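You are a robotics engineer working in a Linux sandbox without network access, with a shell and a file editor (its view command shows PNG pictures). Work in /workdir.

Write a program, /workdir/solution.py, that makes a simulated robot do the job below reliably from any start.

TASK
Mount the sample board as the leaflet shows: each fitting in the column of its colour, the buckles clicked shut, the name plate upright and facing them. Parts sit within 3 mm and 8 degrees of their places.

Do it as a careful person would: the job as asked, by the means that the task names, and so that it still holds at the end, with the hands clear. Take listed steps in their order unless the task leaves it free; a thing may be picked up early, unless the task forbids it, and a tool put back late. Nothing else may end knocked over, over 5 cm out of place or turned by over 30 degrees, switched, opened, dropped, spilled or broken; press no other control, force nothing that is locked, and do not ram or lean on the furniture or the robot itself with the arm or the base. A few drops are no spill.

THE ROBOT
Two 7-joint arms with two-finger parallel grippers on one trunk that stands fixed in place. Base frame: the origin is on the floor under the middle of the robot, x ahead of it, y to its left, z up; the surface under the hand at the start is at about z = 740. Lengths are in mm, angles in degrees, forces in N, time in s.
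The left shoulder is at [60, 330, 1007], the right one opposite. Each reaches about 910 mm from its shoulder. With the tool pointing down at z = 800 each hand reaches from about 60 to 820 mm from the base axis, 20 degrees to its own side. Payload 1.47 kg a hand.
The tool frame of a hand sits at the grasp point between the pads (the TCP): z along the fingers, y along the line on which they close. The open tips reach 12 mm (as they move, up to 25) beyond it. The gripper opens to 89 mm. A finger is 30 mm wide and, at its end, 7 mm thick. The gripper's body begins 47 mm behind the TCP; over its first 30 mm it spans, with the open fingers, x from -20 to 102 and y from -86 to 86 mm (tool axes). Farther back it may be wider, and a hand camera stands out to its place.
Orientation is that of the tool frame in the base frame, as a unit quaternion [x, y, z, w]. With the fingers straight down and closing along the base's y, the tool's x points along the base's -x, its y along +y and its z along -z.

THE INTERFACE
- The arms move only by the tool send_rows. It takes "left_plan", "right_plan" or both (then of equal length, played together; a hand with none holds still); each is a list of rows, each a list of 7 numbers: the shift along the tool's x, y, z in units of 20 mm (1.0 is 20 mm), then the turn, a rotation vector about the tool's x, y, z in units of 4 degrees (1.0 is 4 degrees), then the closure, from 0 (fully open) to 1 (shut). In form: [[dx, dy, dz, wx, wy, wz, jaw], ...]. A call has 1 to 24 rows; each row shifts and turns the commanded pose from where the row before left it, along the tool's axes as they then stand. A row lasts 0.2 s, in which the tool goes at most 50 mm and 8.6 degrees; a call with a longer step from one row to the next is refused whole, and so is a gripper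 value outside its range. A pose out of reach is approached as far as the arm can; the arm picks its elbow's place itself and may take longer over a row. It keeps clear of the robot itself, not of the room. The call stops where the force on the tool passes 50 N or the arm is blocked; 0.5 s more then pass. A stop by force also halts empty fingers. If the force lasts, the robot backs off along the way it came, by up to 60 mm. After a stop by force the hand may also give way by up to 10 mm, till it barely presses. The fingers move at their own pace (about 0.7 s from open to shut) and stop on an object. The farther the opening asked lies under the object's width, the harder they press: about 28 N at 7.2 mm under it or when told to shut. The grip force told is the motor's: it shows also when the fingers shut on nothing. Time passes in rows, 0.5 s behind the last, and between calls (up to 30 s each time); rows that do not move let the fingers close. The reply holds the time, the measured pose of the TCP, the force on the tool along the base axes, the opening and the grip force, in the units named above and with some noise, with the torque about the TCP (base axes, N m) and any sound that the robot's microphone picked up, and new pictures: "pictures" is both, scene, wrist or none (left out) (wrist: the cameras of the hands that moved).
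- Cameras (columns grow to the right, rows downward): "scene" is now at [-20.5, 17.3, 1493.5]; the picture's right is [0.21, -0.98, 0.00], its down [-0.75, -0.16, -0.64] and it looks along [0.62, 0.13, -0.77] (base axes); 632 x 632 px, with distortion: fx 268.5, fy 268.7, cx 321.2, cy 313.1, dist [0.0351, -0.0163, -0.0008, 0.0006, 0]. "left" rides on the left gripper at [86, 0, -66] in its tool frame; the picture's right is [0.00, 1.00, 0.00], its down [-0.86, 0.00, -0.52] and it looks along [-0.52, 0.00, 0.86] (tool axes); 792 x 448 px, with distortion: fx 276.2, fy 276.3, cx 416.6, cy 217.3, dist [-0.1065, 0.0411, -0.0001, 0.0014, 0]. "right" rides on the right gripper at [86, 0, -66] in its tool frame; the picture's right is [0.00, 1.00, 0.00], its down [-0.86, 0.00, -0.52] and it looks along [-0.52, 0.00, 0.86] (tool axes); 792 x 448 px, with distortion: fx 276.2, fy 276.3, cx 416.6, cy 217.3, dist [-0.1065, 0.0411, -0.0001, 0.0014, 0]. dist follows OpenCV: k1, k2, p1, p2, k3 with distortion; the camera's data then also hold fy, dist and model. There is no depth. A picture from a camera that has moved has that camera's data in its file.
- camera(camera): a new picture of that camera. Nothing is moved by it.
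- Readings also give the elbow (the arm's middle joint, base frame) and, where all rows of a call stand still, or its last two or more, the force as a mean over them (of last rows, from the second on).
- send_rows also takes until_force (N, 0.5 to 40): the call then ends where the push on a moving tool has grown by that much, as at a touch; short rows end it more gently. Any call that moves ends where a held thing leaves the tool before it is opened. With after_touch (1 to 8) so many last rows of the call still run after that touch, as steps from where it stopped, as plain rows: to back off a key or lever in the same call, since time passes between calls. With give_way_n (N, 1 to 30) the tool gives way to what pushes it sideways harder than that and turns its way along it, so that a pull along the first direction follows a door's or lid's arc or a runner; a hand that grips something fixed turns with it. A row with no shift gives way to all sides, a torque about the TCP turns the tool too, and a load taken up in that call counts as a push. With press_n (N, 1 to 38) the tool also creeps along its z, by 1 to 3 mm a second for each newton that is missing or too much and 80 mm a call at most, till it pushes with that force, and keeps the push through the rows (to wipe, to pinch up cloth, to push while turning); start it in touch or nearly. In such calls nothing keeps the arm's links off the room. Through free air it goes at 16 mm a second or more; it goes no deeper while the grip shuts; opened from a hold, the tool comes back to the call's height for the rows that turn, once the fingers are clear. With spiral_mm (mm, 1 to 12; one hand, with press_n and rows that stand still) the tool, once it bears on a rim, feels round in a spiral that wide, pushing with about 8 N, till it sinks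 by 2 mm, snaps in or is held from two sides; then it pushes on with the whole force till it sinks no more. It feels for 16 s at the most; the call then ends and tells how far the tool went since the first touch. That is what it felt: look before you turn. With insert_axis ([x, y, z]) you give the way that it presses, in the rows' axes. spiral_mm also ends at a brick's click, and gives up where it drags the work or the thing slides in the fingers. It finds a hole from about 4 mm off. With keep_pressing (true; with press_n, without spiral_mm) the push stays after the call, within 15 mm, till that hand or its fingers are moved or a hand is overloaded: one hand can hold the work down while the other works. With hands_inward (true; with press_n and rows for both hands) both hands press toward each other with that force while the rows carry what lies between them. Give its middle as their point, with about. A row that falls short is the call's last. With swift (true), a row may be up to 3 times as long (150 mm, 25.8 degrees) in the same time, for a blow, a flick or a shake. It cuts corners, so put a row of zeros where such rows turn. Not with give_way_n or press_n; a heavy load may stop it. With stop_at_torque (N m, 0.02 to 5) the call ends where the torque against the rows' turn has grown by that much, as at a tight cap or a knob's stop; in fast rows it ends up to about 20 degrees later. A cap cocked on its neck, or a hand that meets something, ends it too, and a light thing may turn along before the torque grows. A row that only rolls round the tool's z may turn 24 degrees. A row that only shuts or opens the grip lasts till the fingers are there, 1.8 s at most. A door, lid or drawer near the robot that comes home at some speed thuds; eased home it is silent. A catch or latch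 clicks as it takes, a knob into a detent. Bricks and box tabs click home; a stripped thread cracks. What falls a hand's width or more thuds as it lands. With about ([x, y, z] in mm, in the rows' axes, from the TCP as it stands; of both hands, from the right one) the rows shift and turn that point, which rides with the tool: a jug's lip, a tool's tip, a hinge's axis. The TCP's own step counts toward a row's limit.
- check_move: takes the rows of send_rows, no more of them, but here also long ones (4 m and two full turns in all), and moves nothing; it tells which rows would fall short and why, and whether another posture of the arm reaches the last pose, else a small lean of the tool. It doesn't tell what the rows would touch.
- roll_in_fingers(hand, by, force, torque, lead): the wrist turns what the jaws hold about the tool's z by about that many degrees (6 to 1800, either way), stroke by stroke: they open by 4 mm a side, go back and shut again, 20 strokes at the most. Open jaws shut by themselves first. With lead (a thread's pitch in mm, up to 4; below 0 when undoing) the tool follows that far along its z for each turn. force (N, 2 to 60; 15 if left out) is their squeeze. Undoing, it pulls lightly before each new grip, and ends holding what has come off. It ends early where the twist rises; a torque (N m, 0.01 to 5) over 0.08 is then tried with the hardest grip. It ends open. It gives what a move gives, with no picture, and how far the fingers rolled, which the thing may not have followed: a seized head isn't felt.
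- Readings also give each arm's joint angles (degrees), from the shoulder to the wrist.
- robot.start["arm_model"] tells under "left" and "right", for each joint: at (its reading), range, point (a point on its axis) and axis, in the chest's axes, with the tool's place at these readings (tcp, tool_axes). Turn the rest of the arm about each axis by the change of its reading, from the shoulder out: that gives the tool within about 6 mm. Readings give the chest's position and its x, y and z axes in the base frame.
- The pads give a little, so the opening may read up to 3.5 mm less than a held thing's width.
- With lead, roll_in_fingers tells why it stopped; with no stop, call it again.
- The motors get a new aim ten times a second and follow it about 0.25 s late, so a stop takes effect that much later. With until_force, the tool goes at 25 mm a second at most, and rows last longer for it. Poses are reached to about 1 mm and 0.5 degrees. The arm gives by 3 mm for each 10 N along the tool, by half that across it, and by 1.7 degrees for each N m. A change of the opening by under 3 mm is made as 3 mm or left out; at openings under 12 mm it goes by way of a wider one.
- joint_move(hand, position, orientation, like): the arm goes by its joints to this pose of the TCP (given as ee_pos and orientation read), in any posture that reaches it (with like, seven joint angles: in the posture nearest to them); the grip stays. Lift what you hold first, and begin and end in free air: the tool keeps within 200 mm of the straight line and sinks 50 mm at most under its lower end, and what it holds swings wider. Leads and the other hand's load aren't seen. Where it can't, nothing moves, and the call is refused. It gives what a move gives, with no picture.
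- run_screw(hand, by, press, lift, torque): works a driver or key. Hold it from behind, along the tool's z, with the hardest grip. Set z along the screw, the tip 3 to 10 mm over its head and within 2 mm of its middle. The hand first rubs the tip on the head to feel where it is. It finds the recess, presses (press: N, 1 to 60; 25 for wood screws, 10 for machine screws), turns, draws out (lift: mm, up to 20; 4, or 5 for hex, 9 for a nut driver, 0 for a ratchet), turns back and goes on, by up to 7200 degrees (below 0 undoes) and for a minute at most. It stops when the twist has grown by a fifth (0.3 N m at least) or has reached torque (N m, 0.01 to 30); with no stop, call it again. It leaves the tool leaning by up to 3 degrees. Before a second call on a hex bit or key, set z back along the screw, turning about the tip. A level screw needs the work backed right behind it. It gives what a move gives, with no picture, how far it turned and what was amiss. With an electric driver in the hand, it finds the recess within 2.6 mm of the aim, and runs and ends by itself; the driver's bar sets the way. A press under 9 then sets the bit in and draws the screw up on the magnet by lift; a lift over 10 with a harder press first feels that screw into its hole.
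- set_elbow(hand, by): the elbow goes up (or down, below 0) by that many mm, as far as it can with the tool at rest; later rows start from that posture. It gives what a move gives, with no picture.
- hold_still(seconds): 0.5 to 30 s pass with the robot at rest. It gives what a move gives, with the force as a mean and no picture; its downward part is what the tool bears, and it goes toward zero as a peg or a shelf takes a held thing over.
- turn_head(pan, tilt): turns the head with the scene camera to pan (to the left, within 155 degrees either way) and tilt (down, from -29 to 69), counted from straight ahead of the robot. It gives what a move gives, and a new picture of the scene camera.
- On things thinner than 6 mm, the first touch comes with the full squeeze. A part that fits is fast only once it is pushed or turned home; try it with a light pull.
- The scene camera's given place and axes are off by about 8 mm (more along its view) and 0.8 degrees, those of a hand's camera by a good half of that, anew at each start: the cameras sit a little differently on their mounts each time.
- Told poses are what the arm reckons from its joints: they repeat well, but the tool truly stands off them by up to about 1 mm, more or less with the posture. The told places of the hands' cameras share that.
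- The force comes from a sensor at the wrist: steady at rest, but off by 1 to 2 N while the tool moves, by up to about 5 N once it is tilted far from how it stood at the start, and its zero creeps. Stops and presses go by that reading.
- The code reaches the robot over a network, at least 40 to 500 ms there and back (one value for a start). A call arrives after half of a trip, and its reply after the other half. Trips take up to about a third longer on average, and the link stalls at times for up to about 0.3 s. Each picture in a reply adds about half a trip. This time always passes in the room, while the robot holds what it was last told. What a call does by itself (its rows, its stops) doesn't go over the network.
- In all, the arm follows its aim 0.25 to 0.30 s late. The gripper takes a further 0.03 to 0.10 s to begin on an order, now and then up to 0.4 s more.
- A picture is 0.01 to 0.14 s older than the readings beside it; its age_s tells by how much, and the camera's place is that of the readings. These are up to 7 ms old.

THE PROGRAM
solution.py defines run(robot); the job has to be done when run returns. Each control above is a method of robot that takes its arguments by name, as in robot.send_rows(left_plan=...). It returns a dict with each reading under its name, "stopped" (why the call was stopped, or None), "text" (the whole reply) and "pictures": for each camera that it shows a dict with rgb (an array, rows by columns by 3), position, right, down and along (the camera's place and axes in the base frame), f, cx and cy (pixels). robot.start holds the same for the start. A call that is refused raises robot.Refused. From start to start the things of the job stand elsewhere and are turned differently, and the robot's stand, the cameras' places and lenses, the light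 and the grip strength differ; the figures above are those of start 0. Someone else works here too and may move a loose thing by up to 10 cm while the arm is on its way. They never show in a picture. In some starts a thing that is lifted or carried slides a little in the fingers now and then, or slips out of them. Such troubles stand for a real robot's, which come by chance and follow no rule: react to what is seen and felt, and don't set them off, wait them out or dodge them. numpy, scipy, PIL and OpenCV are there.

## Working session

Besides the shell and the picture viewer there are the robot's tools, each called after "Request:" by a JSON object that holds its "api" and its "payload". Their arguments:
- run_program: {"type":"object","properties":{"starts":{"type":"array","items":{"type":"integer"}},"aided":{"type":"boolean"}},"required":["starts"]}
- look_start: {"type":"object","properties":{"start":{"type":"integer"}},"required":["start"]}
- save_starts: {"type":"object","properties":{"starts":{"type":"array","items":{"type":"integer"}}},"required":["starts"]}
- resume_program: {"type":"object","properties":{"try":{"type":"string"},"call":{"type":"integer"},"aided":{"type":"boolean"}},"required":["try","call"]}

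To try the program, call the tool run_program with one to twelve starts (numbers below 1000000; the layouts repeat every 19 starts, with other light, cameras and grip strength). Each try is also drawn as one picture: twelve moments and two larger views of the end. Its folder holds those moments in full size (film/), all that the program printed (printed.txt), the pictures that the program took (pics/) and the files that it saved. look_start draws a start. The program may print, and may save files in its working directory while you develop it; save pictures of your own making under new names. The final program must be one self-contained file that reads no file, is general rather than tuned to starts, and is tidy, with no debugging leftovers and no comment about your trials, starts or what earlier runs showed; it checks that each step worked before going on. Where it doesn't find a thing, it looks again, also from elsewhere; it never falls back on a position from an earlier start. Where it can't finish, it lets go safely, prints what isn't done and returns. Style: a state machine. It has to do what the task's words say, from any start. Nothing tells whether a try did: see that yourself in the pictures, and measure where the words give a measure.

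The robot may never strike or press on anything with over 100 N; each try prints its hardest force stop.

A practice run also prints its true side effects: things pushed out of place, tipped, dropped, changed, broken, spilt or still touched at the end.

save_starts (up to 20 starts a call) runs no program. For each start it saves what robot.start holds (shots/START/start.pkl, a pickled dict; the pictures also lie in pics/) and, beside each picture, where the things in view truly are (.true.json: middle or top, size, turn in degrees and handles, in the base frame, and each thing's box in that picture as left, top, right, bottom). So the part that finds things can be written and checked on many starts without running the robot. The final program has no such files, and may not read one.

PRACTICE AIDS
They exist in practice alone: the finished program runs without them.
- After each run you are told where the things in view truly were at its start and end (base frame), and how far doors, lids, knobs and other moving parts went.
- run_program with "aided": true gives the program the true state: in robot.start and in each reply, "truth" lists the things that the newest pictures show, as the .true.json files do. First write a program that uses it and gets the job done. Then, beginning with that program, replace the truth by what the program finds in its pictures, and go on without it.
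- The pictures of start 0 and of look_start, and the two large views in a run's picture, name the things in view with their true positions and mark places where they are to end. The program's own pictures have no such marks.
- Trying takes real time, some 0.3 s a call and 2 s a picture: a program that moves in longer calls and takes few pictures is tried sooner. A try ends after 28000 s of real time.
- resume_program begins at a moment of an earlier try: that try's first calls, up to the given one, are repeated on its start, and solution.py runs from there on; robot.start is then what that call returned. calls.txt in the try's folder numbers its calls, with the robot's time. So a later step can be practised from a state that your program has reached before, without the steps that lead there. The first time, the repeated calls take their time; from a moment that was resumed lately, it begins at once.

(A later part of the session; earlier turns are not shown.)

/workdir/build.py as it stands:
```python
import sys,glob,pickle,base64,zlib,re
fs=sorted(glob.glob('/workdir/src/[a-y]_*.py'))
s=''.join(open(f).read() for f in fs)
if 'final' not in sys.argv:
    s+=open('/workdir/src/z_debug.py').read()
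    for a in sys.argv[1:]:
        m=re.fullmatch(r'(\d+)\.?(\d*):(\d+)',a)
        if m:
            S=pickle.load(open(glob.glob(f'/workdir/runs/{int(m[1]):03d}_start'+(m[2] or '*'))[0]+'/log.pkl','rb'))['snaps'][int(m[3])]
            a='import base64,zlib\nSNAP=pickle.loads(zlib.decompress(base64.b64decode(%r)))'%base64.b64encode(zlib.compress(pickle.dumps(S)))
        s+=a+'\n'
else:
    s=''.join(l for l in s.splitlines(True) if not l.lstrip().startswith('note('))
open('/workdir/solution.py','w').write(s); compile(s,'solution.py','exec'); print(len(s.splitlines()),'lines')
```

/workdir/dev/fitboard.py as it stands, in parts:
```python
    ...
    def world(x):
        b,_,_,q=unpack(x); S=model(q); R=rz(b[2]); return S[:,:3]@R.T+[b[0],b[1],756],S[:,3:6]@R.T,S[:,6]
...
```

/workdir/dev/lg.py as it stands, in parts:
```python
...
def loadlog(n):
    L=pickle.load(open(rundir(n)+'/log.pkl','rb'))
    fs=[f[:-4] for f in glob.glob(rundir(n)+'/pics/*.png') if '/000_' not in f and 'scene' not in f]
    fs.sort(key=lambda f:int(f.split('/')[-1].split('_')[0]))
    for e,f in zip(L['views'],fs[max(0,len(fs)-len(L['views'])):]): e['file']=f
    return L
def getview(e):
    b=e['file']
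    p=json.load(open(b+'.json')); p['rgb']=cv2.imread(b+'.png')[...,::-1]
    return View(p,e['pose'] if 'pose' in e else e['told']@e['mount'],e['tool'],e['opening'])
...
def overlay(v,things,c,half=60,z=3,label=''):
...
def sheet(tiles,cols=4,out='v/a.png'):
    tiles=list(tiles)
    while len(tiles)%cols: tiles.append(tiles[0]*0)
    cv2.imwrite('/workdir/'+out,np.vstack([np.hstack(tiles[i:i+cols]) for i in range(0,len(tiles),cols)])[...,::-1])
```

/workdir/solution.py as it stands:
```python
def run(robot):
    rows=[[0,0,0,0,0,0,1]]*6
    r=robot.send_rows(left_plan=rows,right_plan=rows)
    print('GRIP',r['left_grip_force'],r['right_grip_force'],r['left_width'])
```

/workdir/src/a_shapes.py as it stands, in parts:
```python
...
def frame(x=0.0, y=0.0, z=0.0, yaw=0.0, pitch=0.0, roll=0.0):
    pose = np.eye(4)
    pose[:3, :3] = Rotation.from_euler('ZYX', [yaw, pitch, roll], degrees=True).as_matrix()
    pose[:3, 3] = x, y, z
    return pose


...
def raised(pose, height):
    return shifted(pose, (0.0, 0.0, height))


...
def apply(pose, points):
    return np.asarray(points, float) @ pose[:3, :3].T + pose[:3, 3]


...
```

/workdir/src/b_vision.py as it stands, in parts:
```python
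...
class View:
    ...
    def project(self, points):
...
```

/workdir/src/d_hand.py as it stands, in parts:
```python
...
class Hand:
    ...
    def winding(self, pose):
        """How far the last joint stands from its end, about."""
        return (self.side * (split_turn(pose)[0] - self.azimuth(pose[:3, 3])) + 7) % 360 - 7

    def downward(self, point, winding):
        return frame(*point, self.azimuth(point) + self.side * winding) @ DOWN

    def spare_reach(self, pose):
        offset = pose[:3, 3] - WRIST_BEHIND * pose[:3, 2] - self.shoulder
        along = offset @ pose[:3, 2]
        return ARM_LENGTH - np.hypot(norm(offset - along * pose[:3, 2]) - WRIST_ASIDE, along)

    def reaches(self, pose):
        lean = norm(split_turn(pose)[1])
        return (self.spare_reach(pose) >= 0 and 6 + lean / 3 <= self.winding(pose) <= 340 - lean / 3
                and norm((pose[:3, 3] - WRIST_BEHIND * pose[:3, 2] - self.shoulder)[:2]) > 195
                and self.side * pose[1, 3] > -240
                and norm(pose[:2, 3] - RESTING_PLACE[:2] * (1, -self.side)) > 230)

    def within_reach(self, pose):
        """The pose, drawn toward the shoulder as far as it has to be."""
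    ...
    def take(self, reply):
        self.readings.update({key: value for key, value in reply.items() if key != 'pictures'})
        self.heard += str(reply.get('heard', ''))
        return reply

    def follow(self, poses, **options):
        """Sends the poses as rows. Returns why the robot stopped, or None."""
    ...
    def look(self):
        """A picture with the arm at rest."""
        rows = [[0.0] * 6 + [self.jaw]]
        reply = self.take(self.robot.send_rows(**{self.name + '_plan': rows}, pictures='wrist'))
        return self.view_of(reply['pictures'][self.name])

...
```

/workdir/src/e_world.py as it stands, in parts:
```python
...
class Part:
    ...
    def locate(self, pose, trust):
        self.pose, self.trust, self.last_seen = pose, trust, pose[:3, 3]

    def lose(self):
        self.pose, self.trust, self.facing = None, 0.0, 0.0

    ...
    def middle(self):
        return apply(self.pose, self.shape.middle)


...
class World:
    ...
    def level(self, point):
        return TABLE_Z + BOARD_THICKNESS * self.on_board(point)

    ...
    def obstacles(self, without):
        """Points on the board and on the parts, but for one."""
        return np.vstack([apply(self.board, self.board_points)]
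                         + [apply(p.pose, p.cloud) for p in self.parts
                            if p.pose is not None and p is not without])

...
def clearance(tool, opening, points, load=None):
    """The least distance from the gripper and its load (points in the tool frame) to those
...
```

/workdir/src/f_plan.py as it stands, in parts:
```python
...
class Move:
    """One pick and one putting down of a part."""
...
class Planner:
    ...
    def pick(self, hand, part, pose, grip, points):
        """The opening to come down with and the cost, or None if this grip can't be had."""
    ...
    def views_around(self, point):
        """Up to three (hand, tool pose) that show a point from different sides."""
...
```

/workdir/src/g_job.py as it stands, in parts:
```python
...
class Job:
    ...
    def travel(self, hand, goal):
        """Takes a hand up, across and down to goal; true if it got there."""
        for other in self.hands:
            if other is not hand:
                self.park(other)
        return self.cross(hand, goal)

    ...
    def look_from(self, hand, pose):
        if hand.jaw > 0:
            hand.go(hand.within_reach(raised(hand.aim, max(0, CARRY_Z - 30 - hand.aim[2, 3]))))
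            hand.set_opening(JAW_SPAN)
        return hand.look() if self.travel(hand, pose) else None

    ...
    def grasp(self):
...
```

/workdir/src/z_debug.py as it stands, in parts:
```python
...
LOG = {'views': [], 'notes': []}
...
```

```bash
cd /workdir && cat > dev/drops.py <<'E'
def fling(J, hand, dest, rng):
    """debug: lets the held part go while moving"""
    a = rng.uniform(0, 2*np.pi); d = np.array([np.cos(a), np.sin(a), 0]); v = rng.uniform(5, 35)
    w = np.clip(hand.winding(hand.aim), 40, 300)
    start = hand.within_reach(hand.downward(np.r_[dest[:2], CARRY_Z] - d*v*3.3, w))
    if not hand.reaches(start) or clearance(start, 89, J.world.tall) < 29: d = np.array([-1.,0,0]); v=8; start = hand.within_reach(hand.downward(np.r_[min(dest[0],J.world.board[0,3]+30),dest[1], CARRY_Z], w))
    J.travel(hand, start)
    rows = []
    for i in range(4):
        rows.append((start[:3,:3].T @ d * v/20).tolist() + [0,0,0, hand.jaw if i < 1 else 0.0])
    hand.take(hand.robot.send_rows(**{hand.name+'_plan': rows})); hand.jaw = 0.0; hand.aim = hand.tool
    hand.follow([hand.aim]*5)
def SETUP(J):
    w = J.world; rng = np.random.default_rng(SEED); LOG['drops'] = []
    order = [w.parts[i] for i in ORDER]
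    for part in order:
        if part.pose is None: continue
        J.part = part; J.state_name = 'drop'
        pts = w.obstacles(part); opts = []
        for g in part.grips:
            if g.pitch == 0:
                for h in J.hands:
                    p = J.planner.pick(h, part, part.pose, g, pts)
                    if p: opts.append((p[0] + g.cost - h.spare_reach(part.pose @ g.pose)/300, len(opts), h, g, p[1]))
        if not opts: continue
        _, _, hand, g, op = min(opts); part.mounted = False
        J.move = Move(hand, g, op, None, False, 0); hand.jaw = 1 - op/JAW_SPAN
        J.travel(hand, raised(part.pose @ g.pose, 50))
        if J.grasp().__name__ != 'carry': print('no grasp', part.name); continue
        u = rng.uniform()
        others = [p for p in w.parts if p.pose is not None and not p.mounted and hand.side*p.pose[1,3] > 0]
        if u < 0.5 or not others: dest = apply(w.board, (rng.uniform(-100, 80), rng.uniform(-130, 130), 0))
        elif u < 0.8: dest = others[rng.integers(len(others))].middle
        else: dest = np.array([rng.uniform(380, 600), hand.side*rng.uniform(200, 450), 740])
        fling(J, hand, dest, rng); w.held = hand.load = None; part.lose()
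        hand.look(); t = [t for t in J.robot.truth if t['name'] == part.name]
        c = np.array(t[0]['centre']) if t else np.r_[dest[:2], 750]
        n0 = len(LOG['views'])
        for h, pose in J.planner.views_around(c + np.r_[rng.normal(0, 3, 2), 0]):
            J.look_from(h, pose)
        t = [t for t in J.robot.truth if t['name'] == part.name]
        print('DROP', part.name, dest.round(), t and {k: t[0].get(k) for k in ('centre', 'yaw', 'tilt')}, len(LOG['views']) - n0)
        LOG['drops'].append((part.name, c, n0, len(LOG['views'])))
        if t and t[0].get('tilt', 0) < 2 and abs(t[0]['centre'][2] - part.shape.middle[2] - w.level(c)) < 1.5:
            part.locate(frame(*t[0]['centre'][:2], w.level(c), t[0]['yaw'] + 90), 1.0); part.facing = 1
    return lambda: None
E
python build.py "13.6:205" "SEED=1; ORDER=[4,1,5,2,6,3,7,10,13,16,8,11,14,17,9,12,15,18,4,1,5,2,6,3,0]" "$(cat dev/drops.py)"; ls runs | tail -3; cat runs/013_start6/calls.txt | sed -n 203,208p | cut -c1-150
```

```text
2111 lines
014_start109
014_start110
014_start111
203 352.8 s send_rows
204 353.8 s send_rows
205 355.5 s send_rows
206 356.7 s send_rows
207 359.7 s joint_move
208 366.4 s joint_move
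```

Request:
{"api": "resume_program", "payload": {"try": "013_start6", "call": 205, "aided": true}}

```text
start 6: the program ran to its end; ended at 1042 s after 355 calls; force stops 0; side effects: none; picture: runs/015_start6/film.png
truly, at the start (base frame, mm): orange buckle housing middle [502.0, 479.0, 746.0], turned -87.0 degrees; orange strap slider middle [503.0, 307.0, 744.0], turned 22.0 degrees; orange strap ring middle [288.0, 600.0, 744.0], turned -122.0 degrees; orange barrel lock middle [288.0, -68.0, 755.0], turned -169.0 degrees; orange cord end middle [626.0, 24.0, 749.0], turned 55.0 degrees; purple buckle housing middle [487.0, -74.0, 746.0], turned -94.0 degrees; purple strap slider middle [655.0, 422.0, 744.0], turned -158.0 degrees; purple strap ring middle [416.0, 579.0, 744.0], turned -155.0 degrees; purple barrel lock middle [522.0, -142.0, 755.0], turned 97.0 degrees; purple cord end middle [255.0, 18.0, 749.0], turned -52.0 degrees; white buckle housing middle [312.0, 414.0, 746.0], turned -140.0 degrees; white strap slider middle [302.0, -250.0, 744.0], turned 107.0 degrees; white strap ring middle [492.0, 371.0, 744.0], turned -124.0 degrees; white barrel lock middle [362.0, -245.0, 755.0], turned -25.0 degrees; white cord end middle [450.0, 434.0, 749.0], turned 92.0 degrees; name plate middle [445.0, -170.0, 756.0], turned 80.0 degrees
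truly, at the end (base frame, mm): orange buckle housing middle [438.0, 40.0, 771.0], turned -140.0 degrees; orange strap slider middle [411.0, 89.0, 760.0], turned 16.0 degrees; orange strap ring middle [287.0, 600.0, 744.0], turned -122.0 degrees; orange barrel lock middle [590.0, 578.0, 748.0], turned -151.0 degrees; orange cord end middle [515.0, 355.0, 747.0], turned 19.0 degrees; purple buckle housing middle [449.0, 230.0, 773.0], turned -62.0 degrees; purple strap slider middle [442.0, 261.0, 760.0], turned -139.0 degrees; purple strap ring middle [302.0, 362.0, 754.0], turned 167.0 degrees; purple barrel lock middle [381.0, 124.0, 764.0], turned 134.0 degrees; purple cord end middle [415.0, 93.0, 772.0], turned -15.0 degrees; white buckle housing middle [278.0, 630.0, 752.0], turned -93.0 degrees; white strap slider middle [500.0, 102.0, 764.0], turned -59.0 degrees; white strap ring middle [444.0, 474.0, 744.0], turned -126.0 degrees; white barrel lock middle [369.0, 430.0, 748.0], turned 26.0 degrees; white cord end middle [411.0, 253.0, 765.0], turned 44.0 degrees; name plate middle [301.0, 551.0, 745.0], turned -13.0 degrees
1 0.2 0.3]
     
DROP white buckle housing [288. 599. 744.] {'centre': [278.0, 628.0, 752.0], 'yaw': -92.0, 'tilt': 90} 3
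    grasped 46.1 46.0 [-0.02 -0.17 -0.   -0.    0.   -0.1 ] [-0.49 -0.11 -0.03  0.11 -0.01 -0.1 ] [0.3 0.2 0.6]
     
DROP white buckle prong [491. 214. 756.] [] 3
    grasped 41.1 41.0 [ 0.08  0.04 -0.   -0.    0.   -0.23] [ 0.35 -0.39 -0.38 -0.1   0.06 -0.23] [0.2 0.4 0.6]
     
DROP purple strap ring [314. 305. 750.] {'centre': [302.0, 362.0, 754.0], 'yaw': 167.0, 'tilt': 90} 3
    grasped 24.0 24.0 [ 0.03 -0.08 -0.   -0.   -0.    0.15] [-0.14 -0.19  0.24  0.13 -0.09  0.15] [0.3 0.4 1. ]
     
DROP purple strap slider [592. 238. 740.] {'centre': [450.0, 247.0, 769.0], 'yaw': -143.0, 'tilt': 23} 3
    grasped 42.0 42.0 [ 0.    0.06 -0.   -0.   -0.    0.06] [ 0.27  0.04 -0.47  0.01  0.23  0.06] [0.7 0.1 0.6]
     
    SOUND 423 thud
DROP purple buckle housing [458. 229. 756.] {'centre': [449.0, 230.0, 773.0], 'yaw': -63.0, 'tilt': 98} 3
    grasped 40.0 40.0 [-0.18  0.19  0.    0.    0.   -0.06] [-0.11  0.14 -0.33  0.17  0.19 -0.06] [0.6 0.4 0.6]
     
DROP purple buckle prong [ 539. -280.  746.] [] 3
no grasp orange strap ring
    grasped 32.8 33.0 [ 0.26  0.1  -0.    0.    0.    0.1 ] [ 0.27  0.15 -0.11  0.06  0.09  0.1 ] [0.7 0.4 0.6]
     
DROP orange strap slider [405.  72. 756.] {'centre': [411.0, 90.0, 760.0], 'yaw': 16.0, 'tilt': 0} 3
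    grasped 34.9 35.0 [ 0.01 -0.1  -0.   -0.    0.   -0.18] [ 0.41 -0.07 -0.21 -0.    0.11 -0.18] [0.  0.4 0.9]
     
DROP orange buckle housing [414.  17. 756.] {'centre': [438.0, 40.0, 771.0], 'yaw': -140.0, 'tilt': 90} 3
    grasped 33.2 33.0 [-0.01  0.08 -0.   -0.   -0.    0.05] [-0.03  0.12 -0.42 -0.11 -0.12  0.05] [0.8 0.2 0.7]
     
DROP orange buckle prong [493. 155. 756.] [] 3
    grasped 15.1 15.7 [ 0.04 -0.2  -0.   -0.   -0.    0.  ] [ 0.1  -0.3  -0.1   0.23  0.02  0.02] [0.3 0.5 0.7]
     
DROP white cord end [434. 264. 740.] {'centre': [411.0, 253.0, 765.0], 'yaw': 44.0, 'tilt': 0} 3
    grasped 14.8 15.7 [ 0.1  0.   0.   0.   0.  -0. ] [ 0.1  -0.1  -0.    0.    0.   -0.03] [0.1 0.  0.7]
     
DROP purple cord end [405.  99. 756.] {'centre': [415.0, 93.0, 772.0], 'yaw': -15.0, 'tilt': 55} 3
    grasped 10.0 10.0 [ 0.36  0.   -0.    0.    0.   -0.03] [ 0.48 -0.58 -0.02 -0.    0.16 -0.03] [-0.1  0.3  0.3]
     
DROP name plate [288. 599. 744.] {'centre': [301.0, 551.0, 745.0], 'yaw': -13.0, 'tilt': 90} 3
[560-560] t=1042 cpu=0.0 <lambda> name plate left J=[-46, -22, 1, 158, 1, 44, 134]
```

```bash
cd /workdir && grep "DROP\|no grasp\|STOP" runs/015_start6/printed.txt | cut -c1-150; cat > /tmp/t.py <<'E'
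exec(open('/workdir/dev/lg.py').read())
L=loadlog('15')
tiles=[]
for name,c,a,b in L['drops']:
    for e in L['views'][a:b][:2]:
        v=getview(e); tiles.append(overlay(v,[],v.project(c),50,2,name))
sheet(tiles,8)
E
python /tmp/t.py
```

```text
DROP white cord end [502. 479. 746.] {'centre': [459.0, 424.0, 749.0], 'yaw': 86.0, 'tilt': 0} 3
DROP white barrel lock [470. 337. 740.] {'centre': [369.0, 430.0, 748.0], 'yaw': 26.0, 'tilt': 90} 3
DROP purple cord end [305. 335. 746.] {'centre': [314.0, 305.0, 749.0], 'yaw': 1.0, 'tilt': 0} 3
DROP purple barrel lock [384. 185. 756.] {'centre': [381.0, 124.0, 764.0], 'yaw': 134.0, 'tilt': 90} 3
DROP orange cord end [492. 371. 744.] {'centre': [515.0, 355.0, 747.0], 'yaw': 19.0, 'tilt': 101} 3
DROP orange barrel lock [656. 422. 744.] {'centre': [590.0, 578.0, 748.0], 'yaw': -151.0, 'tilt': 90} 3
DROP white strap ring [502. 479. 746.] {'centre': [444.0, 474.0, 744.0], 'yaw': -126.0, 'tilt': 0} 3
DROP white strap slider [488. 123. 756.] {'centre': [500.0, 102.0, 764.0], 'yaw': -59.0, 'tilt': 9} 3
DROP white buckle housing [288. 599. 744.] {'centre': [278.0, 628.0, 752.0], 'yaw': -92.0, 'tilt': 90} 3
DROP white buckle prong [491. 214. 756.] [] 3
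DROP purple strap ring [314. 305. 750.] {'centre': [302.0, 362.0, 754.0], 'yaw': 167.0, 'tilt': 90} 3
DROP purple strap slider [592. 238. 740.] {'centre': [450.0, 247.0, 769.0], 'yaw': -143.0, 'tilt': 23} 3
DROP purple buckle housing [458. 229. 756.] {'centre': [449.0, 230.0, 773.0], 'yaw': -63.0, 'tilt': 98} 3
DROP purple buckle prong [ 539. -280.  746.] [] 3
no grasp orange strap ring
DROP orange strap slider [405.  72. 756.] {'centre': [411.0, 90.0, 760.0], 'yaw': 16.0, 'tilt': 0} 3
DROP orange buckle housing [414.  17. 756.] {'centre': [438.0, 40.0, 771.0], 'yaw': -140.0, 'tilt': 90} 3
DROP orange buckle prong [493. 155. 756.] [] 3
DROP white cord end [434. 264. 740.] {'centre': [411.0, 253.0, 765.0], 'yaw': 44.0, 'tilt': 0} 3
DROP purple cord end [405.  99. 756.] {'centre': [415.0, 93.0, 772.0], 'yaw': -15.0, 'tilt': 55} 3
DROP name plate [288. 599. 744.] {'centre': [301.0, 551.0, 745.0], 'yaw': -13.0, 'tilt': 90} 3
```

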